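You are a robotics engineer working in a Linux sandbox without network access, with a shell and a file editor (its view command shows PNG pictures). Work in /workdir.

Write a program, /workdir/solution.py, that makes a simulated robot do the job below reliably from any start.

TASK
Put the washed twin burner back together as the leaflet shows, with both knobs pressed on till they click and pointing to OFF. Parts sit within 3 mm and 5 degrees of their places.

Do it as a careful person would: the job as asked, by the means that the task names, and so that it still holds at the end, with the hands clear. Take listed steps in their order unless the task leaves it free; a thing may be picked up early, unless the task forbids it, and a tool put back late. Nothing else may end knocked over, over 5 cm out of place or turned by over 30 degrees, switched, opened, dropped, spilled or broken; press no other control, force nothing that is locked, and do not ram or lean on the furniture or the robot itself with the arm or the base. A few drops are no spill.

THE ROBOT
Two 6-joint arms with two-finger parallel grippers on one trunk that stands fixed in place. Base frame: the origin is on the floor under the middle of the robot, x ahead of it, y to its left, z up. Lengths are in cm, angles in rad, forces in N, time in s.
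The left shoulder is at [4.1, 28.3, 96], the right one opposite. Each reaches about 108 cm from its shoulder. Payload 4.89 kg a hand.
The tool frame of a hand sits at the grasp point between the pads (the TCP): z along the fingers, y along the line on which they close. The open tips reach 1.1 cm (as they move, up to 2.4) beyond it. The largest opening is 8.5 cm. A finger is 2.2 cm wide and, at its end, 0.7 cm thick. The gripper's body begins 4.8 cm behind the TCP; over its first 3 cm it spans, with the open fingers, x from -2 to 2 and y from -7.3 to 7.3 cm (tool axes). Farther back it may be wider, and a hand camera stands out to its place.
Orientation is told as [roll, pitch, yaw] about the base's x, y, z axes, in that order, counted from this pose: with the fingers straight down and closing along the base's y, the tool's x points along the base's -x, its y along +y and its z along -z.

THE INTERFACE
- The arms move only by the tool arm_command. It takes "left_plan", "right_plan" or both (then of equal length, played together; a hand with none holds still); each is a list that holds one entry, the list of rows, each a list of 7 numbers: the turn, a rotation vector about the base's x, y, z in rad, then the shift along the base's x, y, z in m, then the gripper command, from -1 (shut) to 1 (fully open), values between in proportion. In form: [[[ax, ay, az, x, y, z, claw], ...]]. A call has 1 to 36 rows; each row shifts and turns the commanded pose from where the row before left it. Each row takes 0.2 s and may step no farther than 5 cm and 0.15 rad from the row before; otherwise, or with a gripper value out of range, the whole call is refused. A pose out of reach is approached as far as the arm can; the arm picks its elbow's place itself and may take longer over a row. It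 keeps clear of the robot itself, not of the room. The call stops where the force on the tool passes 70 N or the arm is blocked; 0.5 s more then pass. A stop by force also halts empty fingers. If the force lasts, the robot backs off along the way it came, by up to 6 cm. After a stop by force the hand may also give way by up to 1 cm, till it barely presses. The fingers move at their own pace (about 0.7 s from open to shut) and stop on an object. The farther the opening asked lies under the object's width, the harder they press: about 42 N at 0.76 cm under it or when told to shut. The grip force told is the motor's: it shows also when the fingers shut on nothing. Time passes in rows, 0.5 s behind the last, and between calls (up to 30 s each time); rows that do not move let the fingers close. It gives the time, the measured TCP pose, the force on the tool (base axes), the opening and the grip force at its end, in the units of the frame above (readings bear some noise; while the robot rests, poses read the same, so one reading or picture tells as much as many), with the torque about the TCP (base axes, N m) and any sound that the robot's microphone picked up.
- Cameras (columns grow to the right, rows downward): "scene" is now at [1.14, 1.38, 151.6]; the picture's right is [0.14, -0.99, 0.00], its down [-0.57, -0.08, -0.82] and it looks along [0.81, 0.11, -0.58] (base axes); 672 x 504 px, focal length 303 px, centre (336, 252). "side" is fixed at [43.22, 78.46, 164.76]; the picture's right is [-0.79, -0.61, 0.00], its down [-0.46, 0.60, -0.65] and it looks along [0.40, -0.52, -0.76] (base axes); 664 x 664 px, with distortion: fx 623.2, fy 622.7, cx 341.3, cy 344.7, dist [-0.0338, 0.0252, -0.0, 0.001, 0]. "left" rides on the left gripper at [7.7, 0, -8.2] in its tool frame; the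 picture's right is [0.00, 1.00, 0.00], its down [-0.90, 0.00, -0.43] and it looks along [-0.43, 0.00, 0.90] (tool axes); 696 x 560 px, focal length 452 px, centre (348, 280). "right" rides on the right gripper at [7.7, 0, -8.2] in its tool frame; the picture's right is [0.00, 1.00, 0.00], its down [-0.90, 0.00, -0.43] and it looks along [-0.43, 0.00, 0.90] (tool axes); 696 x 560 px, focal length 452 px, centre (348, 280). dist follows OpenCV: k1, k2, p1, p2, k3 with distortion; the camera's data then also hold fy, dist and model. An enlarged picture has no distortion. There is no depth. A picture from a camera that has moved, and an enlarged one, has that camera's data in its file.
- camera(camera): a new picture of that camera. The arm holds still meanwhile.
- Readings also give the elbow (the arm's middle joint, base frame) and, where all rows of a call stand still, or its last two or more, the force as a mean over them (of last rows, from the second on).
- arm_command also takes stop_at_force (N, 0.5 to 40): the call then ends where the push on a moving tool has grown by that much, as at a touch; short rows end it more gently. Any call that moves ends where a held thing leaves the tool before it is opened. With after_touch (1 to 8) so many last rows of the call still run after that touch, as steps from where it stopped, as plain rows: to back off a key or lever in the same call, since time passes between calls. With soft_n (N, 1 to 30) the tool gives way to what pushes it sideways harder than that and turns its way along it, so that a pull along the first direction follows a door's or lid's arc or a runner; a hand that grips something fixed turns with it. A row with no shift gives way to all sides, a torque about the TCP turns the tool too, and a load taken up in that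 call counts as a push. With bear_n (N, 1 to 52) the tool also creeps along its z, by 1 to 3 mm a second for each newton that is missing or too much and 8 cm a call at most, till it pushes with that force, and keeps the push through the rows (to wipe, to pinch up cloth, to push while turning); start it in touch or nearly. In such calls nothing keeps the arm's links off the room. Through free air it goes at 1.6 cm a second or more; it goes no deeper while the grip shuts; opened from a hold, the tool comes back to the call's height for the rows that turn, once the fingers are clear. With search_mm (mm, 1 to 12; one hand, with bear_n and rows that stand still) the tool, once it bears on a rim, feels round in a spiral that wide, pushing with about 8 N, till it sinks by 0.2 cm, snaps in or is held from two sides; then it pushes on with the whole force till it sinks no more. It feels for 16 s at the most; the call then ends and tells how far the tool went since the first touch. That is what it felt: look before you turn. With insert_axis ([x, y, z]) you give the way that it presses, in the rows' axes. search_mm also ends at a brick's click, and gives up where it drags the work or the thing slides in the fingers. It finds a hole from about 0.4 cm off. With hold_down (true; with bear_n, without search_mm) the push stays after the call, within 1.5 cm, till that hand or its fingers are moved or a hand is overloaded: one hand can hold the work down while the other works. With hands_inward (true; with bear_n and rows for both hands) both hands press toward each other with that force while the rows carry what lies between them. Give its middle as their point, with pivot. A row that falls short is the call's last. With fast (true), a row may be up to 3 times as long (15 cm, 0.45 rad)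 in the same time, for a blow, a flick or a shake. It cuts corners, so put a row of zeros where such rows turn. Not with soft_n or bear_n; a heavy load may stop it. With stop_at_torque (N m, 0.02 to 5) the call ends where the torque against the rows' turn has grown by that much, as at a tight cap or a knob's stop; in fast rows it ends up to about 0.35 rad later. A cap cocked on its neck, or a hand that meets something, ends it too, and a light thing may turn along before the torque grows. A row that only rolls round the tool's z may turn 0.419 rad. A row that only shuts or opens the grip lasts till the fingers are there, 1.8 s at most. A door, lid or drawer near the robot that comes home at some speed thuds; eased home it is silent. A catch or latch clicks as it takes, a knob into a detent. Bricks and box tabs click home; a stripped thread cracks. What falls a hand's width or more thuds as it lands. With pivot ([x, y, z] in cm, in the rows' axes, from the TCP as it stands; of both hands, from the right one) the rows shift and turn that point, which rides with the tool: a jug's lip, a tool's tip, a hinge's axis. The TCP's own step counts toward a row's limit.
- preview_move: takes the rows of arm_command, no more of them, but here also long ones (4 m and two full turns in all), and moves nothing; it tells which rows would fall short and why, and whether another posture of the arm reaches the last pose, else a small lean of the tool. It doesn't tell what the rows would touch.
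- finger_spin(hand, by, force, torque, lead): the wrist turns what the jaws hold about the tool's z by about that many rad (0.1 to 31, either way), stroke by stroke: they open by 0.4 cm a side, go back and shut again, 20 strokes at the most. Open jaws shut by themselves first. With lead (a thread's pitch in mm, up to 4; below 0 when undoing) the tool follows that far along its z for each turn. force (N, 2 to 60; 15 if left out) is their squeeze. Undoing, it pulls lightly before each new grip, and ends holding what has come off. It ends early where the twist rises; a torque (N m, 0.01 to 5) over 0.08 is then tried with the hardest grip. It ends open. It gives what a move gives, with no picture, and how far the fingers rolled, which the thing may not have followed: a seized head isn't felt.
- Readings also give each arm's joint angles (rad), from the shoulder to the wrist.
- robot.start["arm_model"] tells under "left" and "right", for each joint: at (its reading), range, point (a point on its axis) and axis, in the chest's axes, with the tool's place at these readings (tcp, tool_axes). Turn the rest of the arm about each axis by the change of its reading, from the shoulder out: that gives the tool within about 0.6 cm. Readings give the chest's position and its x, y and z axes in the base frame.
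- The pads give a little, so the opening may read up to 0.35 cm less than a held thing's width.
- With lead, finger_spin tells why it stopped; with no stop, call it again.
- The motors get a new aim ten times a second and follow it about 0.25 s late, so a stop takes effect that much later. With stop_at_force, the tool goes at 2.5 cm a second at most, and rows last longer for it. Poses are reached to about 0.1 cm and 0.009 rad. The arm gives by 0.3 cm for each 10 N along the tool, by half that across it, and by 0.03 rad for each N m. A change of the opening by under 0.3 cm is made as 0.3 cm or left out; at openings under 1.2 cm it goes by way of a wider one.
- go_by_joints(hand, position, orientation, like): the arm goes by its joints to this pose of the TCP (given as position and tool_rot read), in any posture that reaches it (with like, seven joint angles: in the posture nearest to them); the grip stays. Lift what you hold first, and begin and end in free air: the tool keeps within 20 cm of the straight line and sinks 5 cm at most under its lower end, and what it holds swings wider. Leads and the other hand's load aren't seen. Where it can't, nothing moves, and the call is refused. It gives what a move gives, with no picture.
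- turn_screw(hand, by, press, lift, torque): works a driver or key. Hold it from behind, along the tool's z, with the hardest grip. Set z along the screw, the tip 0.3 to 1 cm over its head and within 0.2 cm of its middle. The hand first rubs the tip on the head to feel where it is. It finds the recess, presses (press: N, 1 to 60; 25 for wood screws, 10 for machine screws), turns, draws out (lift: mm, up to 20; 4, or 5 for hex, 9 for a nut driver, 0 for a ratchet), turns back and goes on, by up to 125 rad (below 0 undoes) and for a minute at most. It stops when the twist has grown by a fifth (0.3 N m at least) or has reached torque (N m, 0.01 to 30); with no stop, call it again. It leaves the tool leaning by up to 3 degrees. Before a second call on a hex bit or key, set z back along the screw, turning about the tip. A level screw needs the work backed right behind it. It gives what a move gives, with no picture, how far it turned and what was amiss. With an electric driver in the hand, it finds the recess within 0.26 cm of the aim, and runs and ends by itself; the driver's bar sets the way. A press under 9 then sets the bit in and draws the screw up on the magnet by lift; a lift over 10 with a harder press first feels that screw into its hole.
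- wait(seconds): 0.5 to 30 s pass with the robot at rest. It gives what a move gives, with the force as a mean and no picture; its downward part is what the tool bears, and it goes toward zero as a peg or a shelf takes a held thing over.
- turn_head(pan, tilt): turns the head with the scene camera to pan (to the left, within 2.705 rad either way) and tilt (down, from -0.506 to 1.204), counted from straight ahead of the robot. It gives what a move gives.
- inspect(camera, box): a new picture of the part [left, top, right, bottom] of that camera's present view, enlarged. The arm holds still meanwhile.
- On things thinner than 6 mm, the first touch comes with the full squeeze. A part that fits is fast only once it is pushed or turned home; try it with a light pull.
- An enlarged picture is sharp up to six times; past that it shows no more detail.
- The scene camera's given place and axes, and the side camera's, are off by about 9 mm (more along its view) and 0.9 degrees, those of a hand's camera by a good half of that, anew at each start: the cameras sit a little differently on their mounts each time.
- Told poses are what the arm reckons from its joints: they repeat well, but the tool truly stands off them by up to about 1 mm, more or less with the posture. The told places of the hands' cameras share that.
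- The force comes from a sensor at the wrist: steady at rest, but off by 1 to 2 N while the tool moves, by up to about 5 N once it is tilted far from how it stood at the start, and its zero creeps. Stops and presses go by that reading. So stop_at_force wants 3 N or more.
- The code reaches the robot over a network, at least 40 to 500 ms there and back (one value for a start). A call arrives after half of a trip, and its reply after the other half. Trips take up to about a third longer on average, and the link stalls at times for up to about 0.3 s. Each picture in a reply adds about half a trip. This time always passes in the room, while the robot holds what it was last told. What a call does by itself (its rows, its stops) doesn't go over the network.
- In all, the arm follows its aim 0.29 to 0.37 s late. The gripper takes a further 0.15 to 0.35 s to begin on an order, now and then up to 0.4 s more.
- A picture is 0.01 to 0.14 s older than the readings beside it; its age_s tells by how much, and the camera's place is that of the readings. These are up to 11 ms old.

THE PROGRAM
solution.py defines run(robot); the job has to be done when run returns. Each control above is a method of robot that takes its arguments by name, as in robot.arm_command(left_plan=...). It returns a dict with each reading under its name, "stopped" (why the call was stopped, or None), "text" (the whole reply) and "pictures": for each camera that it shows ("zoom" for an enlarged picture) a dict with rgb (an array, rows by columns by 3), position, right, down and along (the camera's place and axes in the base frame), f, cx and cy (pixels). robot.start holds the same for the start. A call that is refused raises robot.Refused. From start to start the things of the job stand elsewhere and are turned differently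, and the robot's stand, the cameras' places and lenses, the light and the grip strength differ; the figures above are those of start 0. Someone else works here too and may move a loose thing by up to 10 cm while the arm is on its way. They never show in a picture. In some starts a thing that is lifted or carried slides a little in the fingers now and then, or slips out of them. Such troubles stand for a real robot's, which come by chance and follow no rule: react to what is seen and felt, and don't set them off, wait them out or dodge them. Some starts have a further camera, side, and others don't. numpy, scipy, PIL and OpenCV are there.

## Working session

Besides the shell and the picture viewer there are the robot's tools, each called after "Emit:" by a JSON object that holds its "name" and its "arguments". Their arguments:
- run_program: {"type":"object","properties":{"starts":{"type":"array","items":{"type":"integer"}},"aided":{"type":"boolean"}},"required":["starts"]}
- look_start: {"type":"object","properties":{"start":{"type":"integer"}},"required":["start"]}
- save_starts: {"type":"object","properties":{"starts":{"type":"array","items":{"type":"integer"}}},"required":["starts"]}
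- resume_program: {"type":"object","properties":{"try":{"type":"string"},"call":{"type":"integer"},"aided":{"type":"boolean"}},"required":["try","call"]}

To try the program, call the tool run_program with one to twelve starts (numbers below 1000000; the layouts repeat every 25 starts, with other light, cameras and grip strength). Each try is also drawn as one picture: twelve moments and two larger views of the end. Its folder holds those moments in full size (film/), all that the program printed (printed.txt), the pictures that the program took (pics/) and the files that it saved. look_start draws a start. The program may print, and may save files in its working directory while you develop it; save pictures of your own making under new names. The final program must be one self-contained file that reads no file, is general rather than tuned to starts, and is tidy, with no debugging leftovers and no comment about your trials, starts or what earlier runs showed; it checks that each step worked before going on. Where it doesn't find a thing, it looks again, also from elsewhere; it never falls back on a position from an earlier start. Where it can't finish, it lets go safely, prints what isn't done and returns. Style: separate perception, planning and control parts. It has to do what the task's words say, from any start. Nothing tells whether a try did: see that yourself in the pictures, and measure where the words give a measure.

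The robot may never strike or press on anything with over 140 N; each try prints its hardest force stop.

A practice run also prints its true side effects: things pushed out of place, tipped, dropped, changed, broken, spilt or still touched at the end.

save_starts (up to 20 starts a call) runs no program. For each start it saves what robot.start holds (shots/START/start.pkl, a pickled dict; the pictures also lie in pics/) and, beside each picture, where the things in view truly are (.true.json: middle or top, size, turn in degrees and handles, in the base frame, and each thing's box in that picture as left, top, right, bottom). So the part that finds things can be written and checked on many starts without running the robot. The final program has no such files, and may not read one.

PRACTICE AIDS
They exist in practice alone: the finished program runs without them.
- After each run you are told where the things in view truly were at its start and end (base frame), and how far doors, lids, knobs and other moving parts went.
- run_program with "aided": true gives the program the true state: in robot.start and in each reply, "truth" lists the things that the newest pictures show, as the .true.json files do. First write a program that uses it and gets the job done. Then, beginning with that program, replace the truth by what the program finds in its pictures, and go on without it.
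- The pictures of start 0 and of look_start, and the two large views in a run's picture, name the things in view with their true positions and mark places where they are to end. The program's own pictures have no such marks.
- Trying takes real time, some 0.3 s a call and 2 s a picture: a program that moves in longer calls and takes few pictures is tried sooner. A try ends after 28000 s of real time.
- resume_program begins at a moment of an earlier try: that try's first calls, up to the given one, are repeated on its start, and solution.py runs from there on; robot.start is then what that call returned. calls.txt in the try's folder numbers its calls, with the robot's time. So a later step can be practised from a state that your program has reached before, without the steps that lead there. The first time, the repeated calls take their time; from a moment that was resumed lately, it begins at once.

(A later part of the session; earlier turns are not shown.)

Emit:
{"name": "run_program", "arguments": {"starts": [3,5,8,9,20,18], "aided": true}}

```text
start 3: the program ran to its end; ended at 114 s after 35 calls; force stops 0; side effects: none; picture: runs/010_start3/film.png
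truly, at the start (base frame, cm): twin burner middle [91.3, 14.0, 78.7], turned -90.0 degrees; drip pan middle [69.4, 53.4, 75.0], turned -176.0 degrees; large burner head middle [65.4, 33.1, 75.4], turned -141.0 degrees; large flame ring middle [73.0, 11.8, 74.6], turned 126.0 degrees; large burner cap middle [83.7, 43.1, 74.7], turned -95.0 degrees; round pan stand middle [100.6, 51.4, 76.4], turned 155.0 degrees; drip pan middle [74.5, -22.8, 75.0], turned -143.0 degrees; small burner head middle [69.5, -1.7, 75.4], turned 175.0 degrees; small flame ring middle [63.8, 14.5, 74.6], turned -179.0 degrees; small burner cap middle [90.5, -29.7, 74.7], turned -35.0 degrees; round pan stand middle [104.6, -22.0, 76.4], turned -83.0 degrees; burner knob middle [74.2, 25.5, 75.4], turned -2.0 degrees; burner knob middle [65.0, 6.4, 75.4], turned 70.0 degrees
truly, at the end (base frame, cm): twin burner middle [91.3, 14.0, 78.7], turned -90.0 degrees; drip pan middle [69.4, 53.4, 75.0], turned -176.0 degrees; large burner head middle [65.4, 33.1, 75.4], turned -141.0 degrees; large flame ring middle [73.0, 11.8, 74.6], turned 126.0 degrees; large burner cap middle [83.7, 43.1, 74.7], turned -95.0 degrees; round pan stand middle [100.6, 51.4, 76.4], turned 155.0 degrees; drip pan middle [74.5, -22.8, 75.0], turned -143.0 degrees; small burner head middle [69.5, -1.7, 75.4], turned 175.0 degrees; small flame ring middle [63.8, 14.5, 74.6], turned -179.0 degrees; small burner cap middle [90.5, -29.7, 74.7], turned -35.0 degrees; round pan stand middle [104.6, -22.0, 76.4], turned -83.0 degrees; burner knob middle [74.2, 25.5, 75.4], turned -2.0 degrees; burner knob middle [65.0, 6.4, 75.4], turned 70.0 degrees
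#34 SAY Stopped: there is no drip pan that the hands can take. Not in place: drip pan, drip pan, large burner 
calls 35 real 173 cpu 48

start 5: the program ran to its end; ended at 1021 s after 365 calls; force stops 0; side effects: none; picture: runs/010_start5/film.png
truly, at the start (base frame, cm): twin burner middle [90.6, 14.0, 78.7], turned -91.0 degrees; drip pan middle [83.9, 63.8, 75.0], turned -131.0 degrees; large burner head middle [73.2, 41.6, 75.4], turned 179.0 degrees; large flame ring middle [72.0, 10.7, 74.6], turned -92.0 degrees; large burner cap middle [93.8, 44.6, 74.7], turned -109.0 degrees; round pan stand middle [111.4, 59.2, 76.4], turned -125.0 degrees; drip pan middle [84.7, -26.0, 75.0], turned -91.0 degrees; small burner head middle [72.3, -9.3, 75.4], turned -69.0 degrees; small flame ring middle [71.3, 18.6, 74.6], turned -58.0 degrees; small burner cap middle [86.3, -14.1, 74.7], turned 0.0 degrees; round pan stand middle [104.4, -27.0, 76.4], turned -7.0 degrees; burner knob middle [74.2, 29.2, 75.4], turned -100.0 degrees; burner knob middle [73.3, -0.5, 75.4], turned -94.0 degrees
truly, at the end (base frame, cm): twin burner middle [90.6, 14.0, 78.7], turned -91.0 degrees; drip pan middle [93.4, 25.2, 80.8], turned -145.0 degrees; large burner head middle [94.3, 25.1, 82.0], turned -90.0 degrees; large flame ring middle [93.6, 25.1, 83.4], turned 149.0 degrees; large burner cap middle [93.6, 25.0, 84.2], turned -110.0 degrees; round pan stand middle [93.4, 25.3, 83.4], turned 179.0 degrees; drip pan middle [93.2, 4.9, 81.8], turned -172.0 degrees; small burner head middle [95.2, 4.7, 81.6], turned 179.0 degrees; small flame ring middle [94.9, 6.5, 81.4], turned 151.0 degrees; small burner cap middle [95.1, 7.3, 81.7], turned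 -169.0 degrees; round pan stand middle [99.9, -31.3, 76.4], turned -9.0 degrees; burner knob middle [74.2, 29.2, 75.4], turned -100.0 degrees; burner knob middle [73.3, -0.5, 75.4], turned -94.0 degrees
#324 SAY Looking again: the drip pan is not where it was. | tcp [52.03, 49.94, 110.03] [83.78, -6.18, 91.32]
#336 SAY Looking again: the pan stand is not where it was. | tcp [52.02, 49.94, 110.03] [99.41, -30.44, 85.84]
#353 SAY Looking again: the drip pan is not where it was. | tcp [52.03, 49.94, 110.03] [83.78, -6.28, 91.4]
#364 SAY Stopped: the pan stand does not get into its place. Not in place: pan stand, knob, knob. | tcp [52.02
calls 365 real 1021 cpu 93

start 8: the program ran to its end; ended at 614 s after 253 calls; force stops 0; side effects: none; picture: runs/010_start8/film.png
truly, at the start (base frame, cm): twin burner middle [91.3, 8.8, 78.7], turned -95.0 degrees; drip pan middle [67.8, 46.3, 75.0], turned 133.0 degrees; large burner head middle [67.5, 27.3, 75.4], turned 16.0 degrees; large flame ring middle [68.7, 2.0, 74.6], turned -65.0 degrees; large burner cap middle [89.6, 37.4, 74.7], turned -97.0 degrees; round pan stand middle [103.3, 55.9, 76.4], turned -34.0 degrees; drip pan middle [75.8, -35.3, 75.0], turned 2.0 degrees; small burner head middle [70.0, -13.9, 75.4], turned 64.0 degrees; small flame ring middle [66.5, 14.6, 74.6], turned -93.0 degrees; small burner cap middle [81.7, -21.9, 74.7], turned -78.0 degrees; round pan stand middle [98.6, -32.2, 76.4], turned 72.0 degrees; burner knob middle [84.3, 44.8, 75.4], turned 155.0 degrees; burner knob middle [67.1, -22.5, 75.4], turned -153.0 degrees
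truly, at the end (base frame, cm): twin burner middle [91.3, 8.8, 78.7], turned -95.0 degrees; drip pan middle [95.2, 19.5, 80.8], turned 152.0 degrees; large burner head middle [95.8, 19.6, 82.0], turned -94.0 degrees; large flame ring middle [94.9, 19.6, 83.4], turned 123.0 degrees; large burner cap middle [94.9, 19.5, 84.2], turned -62.0 degrees; round pan stand middle [103.3, 55.9, 76.4], turned -34.0 degrees; drip pan middle [93.1, -2.6, 80.8], turned -52.0 degrees; small burner head middle [94.2, -2.8, 82.0], turned -95.0 degrees; small flame ring middle [93.2, -2.7, 83.4], turned 170.0 degrees; small burner cap middle [93.2, -2.8, 84.2], turned -175.0 degrees; round pan stand middle [98.6, -32.2, 76.4], turned 72.0 degrees; burner knob middle [84.3, 44.8, 75.4], turned 155.0 degrees; burner knob middle [67.1, -22.5, 75.4], turned -153.0 degrees
#84 SAY Looking again: the drip pan slipped out of the fingers. | tcp [72.41, 47.08, 80.5] [52.02, -50.03, 110
#116 SAY Looking again: the large burner head has moved. | tcp [67.59, 26.09, 76.96] [52.03, -50.02, 110.06]
#252 SAY Stopped: there is no pan stand that the hands can take. Not in place: pan stand, pan stand, knob, kno
calls 253 real 651 cpu 110

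start 9: the program ran to its end; ended at 762 s after 323 calls; force stops 0; side effects: none; picture: runs/010_start9/film.png
truly, at the start (base frame, cm): twin burner middle [86.6, 10.0, 78.7], turned -90.0 degrees; drip pan middle [76.0, 51.5, 75.0], turned -121.0 degrees; large burner head middle [65.6, 32.1, 75.4], turned -107.0 degrees; large flame ring middle [66.2, 6.8, 74.6], turned -75.0 degrees; large burner cap middle [105.1, 35.8, 74.7], turned -111.0 degrees; round pan stand middle [104.9, 52.8, 76.4], turned -26.0 degrees; drip pan middle [69.7, -23.5, 75.0], turned -95.0 degrees; small burner head middle [69.2, -9.4, 75.4], turned -89.0 degrees; small flame ring middle [69.8, 16.1, 74.6], turned -102.0 degrees; small burner cap middle [84.3, -27.5, 74.7], turned 32.0 degrees; round pan stand middle [101.5, -27.2, 76.4], turned 87.0 degrees; burner knob middle [65.9, 22.9, 75.4], turned 93.0 degrees; burner knob middle [61.4, -5.0, 75.4], turned 146.0 degrees
truly, at the end (base frame, cm): twin burner middle [86.6, 10.0, 78.7], turned -90.0 degrees; drip pan middle [89.4, 21.2, 80.8], turned -144.0 degrees; large burner head middle [90.0, 21.2, 82.0], turned -90.0 degrees; large flame ring middle [89.2, 21.1, 83.4], turned -72.0 degrees; large burner cap middle [89.2, 21.2, 84.2], turned 109.0 degrees; round pan stand middle [89.4, 21.1, 83.4], turned -90.0 degrees; drip pan middle [89.4, -1.1, 80.8], turned -150.0 degrees; small burner head middle [90.5, -1.2, 82.0], turned -90.0 degrees; small flame ring middle [89.4, -1.3, 83.4], turned 166.0 degrees; small burner cap middle [89.4, -1.3, 84.2], turned -27.0 degrees; round pan stand middle [89.4, -1.1, 83.4], turned 90.0 degrees; burner knob middle [77.7, 14.4, 82.7], turned -90.0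 degrees; burner knob middle [77.7, 5.5, 82.7], turned -90.0 degrees
#77 SAY Looking again: the drip pan slipped out of the fingers. | tcp [51.93, 49.97, 110.09] [81.23, -21.21, 8
#195 SAY Looking again: the large burner cap slipped out of the fingers. | tcp [103.28, 34.97, 78.54] [51.93, 
#274 SAY Looking again: the pan stand does not sit right. | tcp [85.05, 25.47, 92.84] [51.93, -49.96, 110.06]
#322 SAY The burner is assembled. | tcp [51.96, 49.96, 110.06] [77.23, 5.57, 89.59]
calls 323 real 714 cpu 67

start 20: the program ran to its end; ended at 677 s after 291 calls; force stops 0; side effects: none; picture: runs/010_start20/film.png
truly, at the start (base frame, cm): twin burner middle [86.6, 15.0, 78.7], turned -90.0 degrees; drip pan middle [75.0, 56.1, 75.0], turned 162.0 degrees; large burner head middle [68.8, 40.9, 75.4], turned -169.0 degrees; large flame ring middle [68.8, 11.4, 74.6], turned 93.0 degrees; large burner cap middle [104.8, 27.6, 74.7], turned 11.0 degrees; round pan stand middle [96.9, 59.9, 76.4], turned 100.0 degrees; drip pan middle [69.0, -20.3, 75.0], turned -62.0 degrees; small burner head middle [65.3, -4.7, 75.4], turned 10.0 degrees; small flame ring middle [65.7, 18.7, 74.6], turned 9.0 degrees; small burner cap middle [84.9, -15.6, 74.7], turned -104.0 degrees; round pan stand middle [92.4, -29.6, 76.4], turned -80.0 degrees; burner knob middle [67.8, 29.6, 75.4], turned -105.0 degrees; burner knob middle [69.6, 3.3, 75.4], turned -66.0 degrees
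truly, at the end (base frame, cm): twin burner middle [86.6, 15.0, 78.7], turned -90.0 degrees; drip pan middle [89.3, 26.2, 80.8], turned 142.0 degrees; large burner head middle [90.0, 26.1, 82.0], turned -90.0 degrees; large flame ring middle [89.2, 26.0, 83.4], turned 160.0 degrees; large burner cap middle [89.2, 26.0, 84.2], turned -100.0 degrees; round pan stand middle [89.5, 26.1, 83.4], turned -180.0 degrees; drip pan middle [89.4, 3.6, 80.8], turned -3.0 degrees; small burner head middle [90.4, 3.7, 82.0], turned -90.0 degrees; small flame ring middle [89.2, 3.6, 83.4], turned -164.0 degrees; small burner cap middle [89.2, 3.5, 84.2], turned -167.0 degrees; round pan stand middle [89.5, 3.5, 83.4], turned -90.0 degrees; burner knob middle [77.7, 19.4, 82.7], turned -89.0 degrees; burner knob middle [77.7, 10.5, 82.7], turned -91.0 degrees
#290 SAY The burner is assembled. | tcp [51.97, 49.97, 110.14] [77.18, 10.67, 89.84]
calls 291 real 650 cpu 55

start 18: the program ran to its end; ended at 871 s after 346 calls; force stops 0; side effects: none; picture: runs/010_start18/film.png
truly, at the start (base frame, cm): twin burner middle [88.7, 10.7, 78.7], turned 87.0 degrees; drip pan middle [69.6, 44.3, 75.0], turned -84.0 degrees; large burner head middle [66.8, 29.7, 75.4], turned -144.0 degrees; large flame ring middle [67.4, 1.5, 74.6], turned 140.0 degrees; large burner cap middle [101.1, 40.2, 74.7], turned -27.0 degrees; round pan stand middle [91.0, 56.1, 76.4], turned 163.0 degrees; drip pan middle [75.2, -39.2, 75.0], turned 132.0 degrees; small burner head middle [68.8, -8.9, 75.4], turned 177.0 degrees; small flame ring middle [64.8, 11.8, 74.6], turned -167.0 degrees; small burner cap middle [88.3, -16.9, 74.7], turned -85.0 degrees; round pan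 stand middle [100.9, -34.7, 76.4], turned -41.0 degrees; burner knob middle [71.4, 20.1, 75.4], turned -83.0 degrees; burner knob middle [77.5, -17.3, 75.4], turned 37.0 degrees
truly, at the end (base frame, cm): twin burner middle [88.7, 10.7, 78.7], turned 87.0 degrees; drip pan middle [86.6, 21.9, 80.8], turned -101.0 degrees; large burner head middle [84.7, -0.3, 82.0], turned 86.0 degrees; large flame ring middle [85.5, -0.4, 83.4], turned -25.0 degrees; large burner cap middle [85.5, -0.4, 84.2], turned -80.0 degrees; round pan stand middle [86.7, 22.0, 83.4], turned -93.0 degrees; drip pan middle [85.4, -0.2, 80.8], turned 141.0 degrees; small burner head middle [85.6, 22.1, 82.0], turned 87.0 degrees; small flame ring middle [86.8, 22.0, 83.4], turned -83.0 degrees; small burner cap middle [86.8, 21.9, 84.2], turned -132.0 degrees; round pan stand middle [85.4, -0.2, 83.4], turned -3.0 degrees; burner knob middle [97.8, 14.6, 82.7], turned 85.0 degrees; burner knob middle [97.3, 5.7, 82.7], turned 88.0 degrees
#41 SAY Looking again: the drip pan slipped out of the fingers. | tcp [51.96, 50.02, 109.91] [78.36, -35.17, 7
#217 SAY Looking again: the small burner cap has moved. | tcp [52.08, 49.96, 110.0] [88.4, -17.53, 76.88]
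#293 SAY Looking again: the knob slipped out of the fingers. | tcp [51.94, 49.98, 109.98] [69.6, 15.81, 77.85]
#345 SAY The burner is assembled. | tcp [97.38, 14.65, 89.99] [51.98, -49.95, 110.08]
calls 346 real 802 cpu 76
```

```bash
cd /workdir/runs; cat 010_start3/log.txt | cut -c1-170; echo; grep -A200 -m1 "PICK drip pan right" 010_start5/log.txt | cut -c1-200 | head -50; grep "search" 010_start8/log.txt | cut -c1-170
```

```text
#3 burner (array([90.8, 13.9, 81. ]), -1.573, 0.99)
#13 calib [ 0.203  0.273  0.192 -0.001  0.001 -0.005] sup 0.99 err [-0.07  0.1  -0.04] yaw 0.2 tilt 0
#30 calib [ 0.627  0.112  0.834 -0.001 -0.001 -0.006] sup 0.94 err [ 0.01 -0.07 -0.19] yaw 0.2 tilt 0
   #34 search drip pan merit 0.97 667 mid [69.3  53.54 75.11] lean 0 cpu 1 
   #34 search drip pan merit 0.85 350 mid [69.42 53.52 76.11] lean 180 cpu 1 
   #34 search large burner head merit 0.97 994 mid [64.83 33.85 75.46] lean 0 cpu 8 
   #34 search small burner head merit 0.9 728 mid [69.57 -0.63 75.46] lean 0 cpu 4 
   #34 search large flame ring merit 0.78 487 mid [73.05 11.74 74.54] lean 180 cpu 2 
   #34 search small flame ring merit 0.87 710 mid [63.67 14.56 74.54] lean 0 cpu 2 
   #34 search large burner cap merit 0.96 395 mid [83.55 43.22 74.87] lean 0 cpu 1 
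   #34 search small burner cap merit 0.97 249 mid [ 90.51 -29.74  74.87] lean 0 cpu 1 
   #34 search pan stand merit 0.91 877 mid [100.53  51.5   74.34] lean 0 cpu 5 
   #34 search pan stand merit 0.83 818 mid [104.66 -22.05  74.34] lean 0 cpu 5 
   #34 search knob merit 0.9 914 mid [64.93  6.45 74.51] lean 0 cpu 4 
   #34 search knob merit 0.8 896 mid [74.11 25.57 74.6 ] lean 5 cpu 3 
#34 SAY Stopped: there is no drip pan that the hands can take. Not in place: drip pan, drip pan, large burner head, small burner head, large flame ring, small flame ring,
calls 35 real 173 cpu 48

#34 PICK drip pan right tilt 0.12 0.12 D,q [ 7.104e+01 -1.000e-02] [80.01 -1.82] cost 1.6  at [ 84.7 -25.7  74. ]
   #36 locate drip pan d [ 0.043 -0.002  0.029] sup 0.9 301 err [ 0.02  0.26 -0.09] tilt 0
   #38 down left 0.05 F [-0.5, -0.4, 3.4]  
   #39 locate drip pan d [ 0.046 -0.044 -0.002] sup 0.55 170 err [ 0.06  0.22 -0.09] tilt 0
   #42 load d [ 0.186 -0.094  0.2    0.025  0.     0.001] sup 0.85 175 gap 0.39 err [-0.09  0.19  0.23] tilt 2
   #42 seat d [ 0.001 -0.041  0.005]
   #44 load d [ 0.009 -0.103  0.203  0.035 -0.023  0.002] sup 0.65 186 gap 0.33 err [-0.05  0.14  0.68] tilt 3
   #45 settle n 1 err [-0.028 -0.001 -0.047] rot [ 0. -0.  0.]
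   #46 down left 0.2 F [-0.4, 0.5, 3.3]  
   #49 holds True [-0.053  0.123 -0.145] lean 1.7 yaw  err [-0.03  0.06 -0.24] tilt 0
#49 PICK drip pan left tilt -0.0 -0.0 D,q [ 6.875e+01 -2.000e-02] [75.91  0.21] cost 0.0  at [84.  63.9 74. ]
   #52 locate drip pan d [ 0.029 -0.078  0.001] sup 0.87 292 err [ 0.12 -0.02  0.06] tilt 0
   #54 down left 0.11 F [0.7, -0.2, 0.3]  
   #55 locate drip pan d [ 0.002 -0.021  0.003] sup 0.42 139 err [ 0.12 -0.04  0.06] tilt 0
   #58 load d [-0.129  0.041  0.014 -0.01  -0.01  -0.   ] sup 0.8 134 gap 0.45 err [ 0.09 -0.02  0.15] tilt 1
   #58 seat d [-0.016 -0.061 -0.   ]
   #60 load d [ 0.006 -0.014  0.022  0.001  0.001 -0.   ] sup 0.8 134 gap 0.45 err [ 0.13 -0.02  0.27] tilt 1
   #61 settle n 1 err [0.019 0.02  0.088] rot [-0.004 -0.005  0.001]
   #62 down left 0.02 F [1.0, -0.6, -0.8]  
   #65 holds True [-0.019  0.004  0.009] lean 0.1 yaw  err [ 0.07 -0.02  0.1 ] tilt 0
#65 PICK large burner head left tilt 0.45 0.45 D,q [63.32  0.66] [68.58  2.62] cost 0.2  at [73.3 42.4 74. ]
   #67 locate large burner head d [-0.072 -0.053  0.025] sup 0.96 236 err [ 0.06 -0.01  0.08] yaw 0.7 tilt 0
   #69 down left -0.02 F [1.3, 0.4, -1.1]  
   #70 locate large burner head d [-0.025  0.009  0.012] sup 0.93 232 err [ 0.04 -0.    0.1 ] yaw 0.7 tilt 0
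   #73 load d [-0.075 -0.097 -0.023  0.003  0.001 -0.002] sup 0.9 212 gap 5.76 err [ 0.16 -0.09  0.13] yaw -0.5 tilt 0
   #73 seat d [ 0.034 -0.053  0.016]
   #75 load d [ 0.005  0.015 -0.019 -0.004 -0.003 -0.005] sup 0.93 211 gap 5.76 err [ 0.12 -0.06  0.2 ] yaw -0.4 tilt 0
   #80 settle n 5 err [ 0.01  -0.059 -0.024] rot [-0.001 -0.     0.001]
   #81 down left 0.06 F [-0.3, 1.1, -0.1] stopped in row 10 (l 
   #84 holds True [ 0.072 -0.094  0.092] lean 0.3 yaw 0.4 err [ 0.09 -0.03  0.17] yaw 0.0 tilt 0
#84 PICK small burner head left tilt 0.45 0.45 D,q [68.93 -2.01] [76.5  -2.68] cost 0.7  at [71.2 -9.5 74. ]
   #87 locate small burner head d [ 0.142 -0.23   0.007] sup 0.96 171 err [ 0.13 -0.    0.07] yaw -0.1 tilt 0
   #89 down left -0.04 F [1.9, -0.5, 0.2]  
   #90 locate small burner head d [-0.018  0.01   0.011] sup 0.9 166 err [0.11 0.01 0.08] yaw -0.1 tilt 0
   #93 load d [-0.102 -0.019 -0.064 -0.001  0.002 -0.003] sup 0.88 149 gap 4.32 err [ 0.11 -0.02  0.07] yaw 0.4 tilt 0
   #93 seat d [-0.011 -0.001  0.005]
   #95 load d [ 0.013 -0.006 -0.034  0.    -0.005  0.002] sup 0.93 150 gap 4.32 err [ 0.08 -0.06  0.1 ] yaw 0.3 tilt 0
   #96 settle n 1 err [0.003 0.027 0.038] rot [ 0.001  0.    -0.003]
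   #97 down left 0.1 F [1.7, 0.3, 1.1]  
   #100 holds True [0.064 0.033 0.097] lean 0.4 yaw -0.2 err [0.11 0.03 0.16] yaw 0.3 tilt 0
#100 PICK large flame ring left tilt 0.45 0.45 D,q [58.13 -2.11] [75.43  1.66] cost 0.7  at [72.1 10.7 74. ]
   #102 locate large flame ring d [0.011 0.003 0.014] sup 0.97 225 err [ 0.06 -0.02  0.07] tilt 0
   #104 down left 0.04 F [1.4, -0.5, 1.3]  
   #105 locate large flame ring d [ 0.011 -0.005  0.038] sup 0.95 223 err [ 0.07 -0.03  0.11] tilt 0
   #109 load d [-0.113 -0.035 -0.051 -0.001 -0.006 -0.   ] sup 0.92 208 gap 5.76 err [ 0.09 -0.04  0.1 ] tilt 0
   #109 seat d [ 0.11  -0.134  0.   ]
   #111 load d [ 0.012  0.001 -0.017 -0.001 -0.    -0.001] sup 0.95 207 gap 5.76 err [ 0.13 -0.09  0.14] tilt 0
   #115 settle n 4 err [ 0.003  0.013 -0.044] rot [-0.001  0.003 -0.004]
   #116 down left 0.11 F [1.7, -0.1, -0.2]  
   #119 holds True [0.038 0.06  0.1  ] lean 0.2 yaw  err [ 0.05 -0.05  0.16] tilt 0
   #34 search drip pan merit 0.97 893 mid [ 75.86 -35.33  75.17] lean 0 cpu 1 
   #34 search drip pan merit 0.93 744 mid [67.77 46.26 75.17] lean 0 cpu 1 
   #34 search large burner head merit 0.96 976 mid [67.69 26.45 75.52] lean 0 cpu 5 
   #34 search small burner head merit 0.89 725 mid [ 71.13 -14.49  75.52] lean 0 cpu 5 
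   #34 search large flame ring merit 0.63 900 mid [68.98  1.95 75.25] lean 4 cpu 1 
   #34 search small flame ring merit 0.92 713 mid [66.46 14.56 74.6 ] lean 0 cpu 1 
   #34 search large burner cap merit 0.97 377 mid [89.58 37.32 74.93] lean 0 cpu 1 
   #34 search small burner cap merit 0.97 298 mid [ 81.83 -21.96  74.93] lean 0 cpu 1 
   #34 search pan stand merit 0.9 589 mid [103.26  55.87  74.4 ] lean 0 cpu 4 
   #34 search pan stand merit 0.35 537 mid [102.73  55.5   75.25] lean 1 cpu 4 
   #34 search knob merit 0.93 801 mid [84.3  44.83 74.57] lean 0 cpu 4 
   #34 search knob merit 0.87 917 mid [ 67.18 -22.54  74.57] lean 0 cpu 4 
   #60 search drip pan merit 0.98 1340 mid [ 75.87 -35.34  75.17] lean 0 cpu 2 
   #60 search drip pan merit 0.94 1415 mid [67.78 46.26 75.17] lean 0 cpu 2 
   #60 search large burner head merit 0.96 964 mid [67.71 26.46 75.52] lean 0 cpu 9 
   #60 search small burner head merit 0.95 720 mid [ 71.1  -14.47  75.52] lean 0 cpu 7 
   #60 search large flame ring merit 0.94 915 mid [68.8  2.  74.6] lean 0 cpu 2 
   #60 search small flame ring merit 0.93 715 mid [66.45 14.58 74.6 ] lean 0 cpu 2 
   #60 search large burner cap merit 0.97 424 mid [89.58 37.34 74.93] lean 0 cpu 2 
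   #60 search small burner cap merit 0.97 330 mid [ 81.82 -21.96  74.93] lean 0 cpu 2 
   #60 search pan stand merit 0.92 1178 mid [103.25  55.85  74.4 ] lean 0 cpu 5 
   #60 search pan stand merit 0.34 1324 mid [ 99.27 -31.68  74.4 ] lean 0 cpu 5 
   #60 search knob merit 0.92 919 mid [84.31 44.82 74.57] lean 0 cpu 4 
   #60 search knob merit 0.89 905 mid [ 67.16 -22.53  74.57] lean 0 cpu 4 
   #92 search drip pan merit 0.97 1148 mid [70.76 44.15 75.17] lean 0 cpu 1 [([70.8, 44.2, 75.0], 132.0, 0), ([93.1, -2.6, 80.8], -52.0, 0)]
   #124 search large burner head merit 0.95 747 mid [71.37 20.65 75.52] lean 0 cpu 11 [([71.3, 21.5, 75.4], 7.0, 0)]
```

```bash
cd /workdir/runs; sed -n '/^#100 PICK/,/^#25. /p' 010_start5/log.txt | tail -n +11 | cut -c1-220 | grep -v "locate" | head -60
```

```text
#119 PICK small flame ring left tilt 0.45 0.45 D,q [55.97 -1.93] [76.21  2.42] cost 0.7  at [71.4 18.6 74. ]
   #124 down left 0.0 F [1.3, -0.4, 1.0]  
   #129 load d [-0.095 -0.017 -0.041 -0.002 -0.002  0.001] sup 0.91 161 gap 4.41 err [ 0.1  -0.05  0.19] tilt 0
   #129 seat d [0.102 0.008 0.   ]
   #131 load d [-0.009  0.001 -0.02  -0.001 -0.016 -0.   ] sup 0.9 161 gap 4.41 err [ 0.07 -0.07  0.18] tilt 0
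   #136 settle n 5 err [ 0.047 -0.039 -0.013] rot [ 0.001  0.001 -0.001]
   #137 down left 0.68 F [1.9, 0.0, 0.6] stopped in row 5 (le 
   #138 stopped in row 4 (left hand): it sank and bears again, or is held from two sides; the commanded pose is now the measured one []
   #138 ROUND [-0.32  0.09 -0.63] ["left joints allow a turn about the tool's z of: [5.411, -0.524]", 'the left tool went since the first touch: [-0.28, 0.09, -0.62]', 'stopped in row 4 (left hand): it sank and bears aga
   #143 settle n 5 err [-0.02  -0.042 -0.036] rot [ 0.005 -0.001 -0.002]
   #144 down left 0.08 F [0.8, -0.9, 0.0]  
   #147 holds True [0.067 0.045 0.067] lean 0.8 yaw  err [ 0.05 -0.04  0.12] tilt 0
#147 PICK large burner cap left tilt 0.45 0.45 D,q [76.01  1.43] [75.6   1.66] cost 0.2  at [93.9 44.7 74. ]
   #151 down left -0.03 F [1.0, -0.9, -0.6]  
   #155 load d [-0.081 -0.066 -0.072 -0.001 -0.016 -0.003] sup 0.91 74 gap 5.76 err [ 0.13 -0.01  0.11] tilt 0
   #155 seat d [ 0.17 -0.17  0.  ]
   #157 load d [-0.012  0.006 -0.004  0.    -0.014  0.   ] sup 0.89 73 gap 5.76 err [ 0.06 -0.08  0.17] tilt 0
   #159 settle n 2 err [-0.02   0.015  0.004] rot [ 0.002  0.004 -0.003]
   #160 down left 0.1 F [0.4, -1.0, -0.7]  
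   #163 holds True [0.057 0.045 0.126] lean 0.2 yaw  err [ 0.1  -0.01  0.19] tilt 0
#163 PICK small burner cap right tilt 0.52 0.52 D,q [76.49 -1.12] [76.53 -2.7 ] cost 0.3  at [ 86.3 -13.9  74. ]
   #168 down left -0.02 F [0.4, 0.6, 1.4]  
   #172 load d [-0.004  0.032 -0.084 -0.    -0.006 -0.001] sup 0.93 55 gap 4.35 err [-0.08  0.15  0.04] tilt 1
   #172 seat d [ 0.338 -0.298  0.   ]
   #174 load d [ 0.013  0.001 -0.026 -0.     0.001 -0.001] sup 0.87 55 gap 4.35 err [-0.04  0.22  0.07] tilt 1
   #179 settle n 5 err [-0.001 -0.045 -0.027] rot [-0.002 -0.001 -0.003]
   #180 down left 0.49 F [-2.1, 0.3, -1.4] stopped in row 5 (ri 
   #181 ROUND [-0.18  0.27 -0.44] ["right joints allow a turn about the tool's z of: [0.175, -5.76]", 'the right tool went since the first touch: [-0.09, 0.22, -0.08]']
   #186 settle n 5 err [-0.047  0.029 -0.081] rot [-0.001  0.006  0.002]
   #187 down left 0.07 F [-7.4, 2.0, 4.6]  
   #190 holds True [-0.182 -0.119  0.129] lean 0.3 yaw  err [-0.03  0.23 -0.  ] tilt 0
#190 PICK pan stand right tilt 0.45 0.45 D,q [74.94 -2.43] [72.42 -2.66] cost 0.3  at [104.5 -26.8  74. ]
   #194 down left -0.02 F [-1.0, -0.5, -0.1]  
   #198 load d [-0.161  0.188 -0.027 -0.009 -0.    -0.002] sup 0.99 228 gap 0.6 err [-0.04  0.19  0.04] yaw 0.3 tilt 0
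#198 SAY Looking again: the drip pan is not where it was. | tcp [52.0, 49.94, 110.01] [83.71, -6.3, 91.08]
   #200 down left 0.15 F [0.2, -0.3, -0.2]  
   #208 search pan stand merit 0.95 981 mid [104.46 -26.71  74.42] lean 0 cpu 5 [([111.4, 59.2, 76.4], -125.0, 0), ([104.4, -26.9, 76.4], -7.0, 0)]
#208 PICK pan stand left tilt -0.6 -0.6 D,q [77.49 -0.11] [63.12 -0.85] cost 1.6  at [111.5  59.2  74. ]
   #213 down left 0.02 F [1.0, -0.7, 0.2]  
   #217 load d [ 0.001 -0.036 -0.067 -0.004  0.    -0.006] sup 0.75 264 gap 0.6 err [ 0.06 -0.02  0.15] yaw 0.4 tilt 0
   #217 seat d [-0.063  0.024  0.   ]
   #219 load d [-0.004  0.009  0.014  0.001 -0.002 -0.   ] sup 0.78 265 gap 0.6 err [ 0.04 -0.04  0.14] yaw 0.4 tilt 0
   #221 settle n 2 err [ 0.014 -0.02  -0.009] rot [-0.001  0.001 -0.001]
   #222 down left 0.11 F [2.0, -1.2, -2.0]  
   #225 holds True [ 0.007  0.101 -0.034] lean 0.1 yaw -0.5 err [0.1  0.01 0.03] yaw 0.1 tilt 0
#225 PICK pan stand right tilt 0.45 0.45 D,q [74.94 -2.43] [72.42 -2.66] cost 0.3  at [104.5 -26.7  74. ]
   #230 down left -0.04 F [-1.3, -0.1, -0.5]  
   #234 load d [-0.104  0.176 -0.03  -0.006  0.004  0.005] sup 0.99 231 gap 0.6 err [-0.1   0.15 -0.03] yaw 0.5 tilt 0
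#234 SAY Looking again: the drip pan is not where it was. | tcp [52.03, 49.94, 110.03] [83.74, -6.28, 91.48]
   #236 down left 0.11 F [-0.7, -0.6, -1.3]  
   #244 search pan stand merit 0.96 984 mid [104.48 -26.68  74.42] lean 0 cpu 5 [([93.4, 25.3, 83.4], 179.0, 0), ([104.4, -26.9, 76.4], -7.0, 0)]
#244 PICK pan stand right tilt 0.45 0.45 D,q [74.99 -2.43] [72.42 -2.66] cost 0.3  at [104.5 -26.7  74. ]
   #248 down left -0.03 F [-1.1, 0.1, -0.6]  
   #252 load d [-0.367  0.121  0.083 -0.004 -0.041  0.   ] sup 0.98 242 gap 0.6 err [-0.09  0.1   0.5 ] yaw -0.3 tilt 3
#252 SAY Looking again: the drip pan is not where it was. | tcp [52.03, 49.94, 110.03] [83.71, -6.29, 91.38]
```

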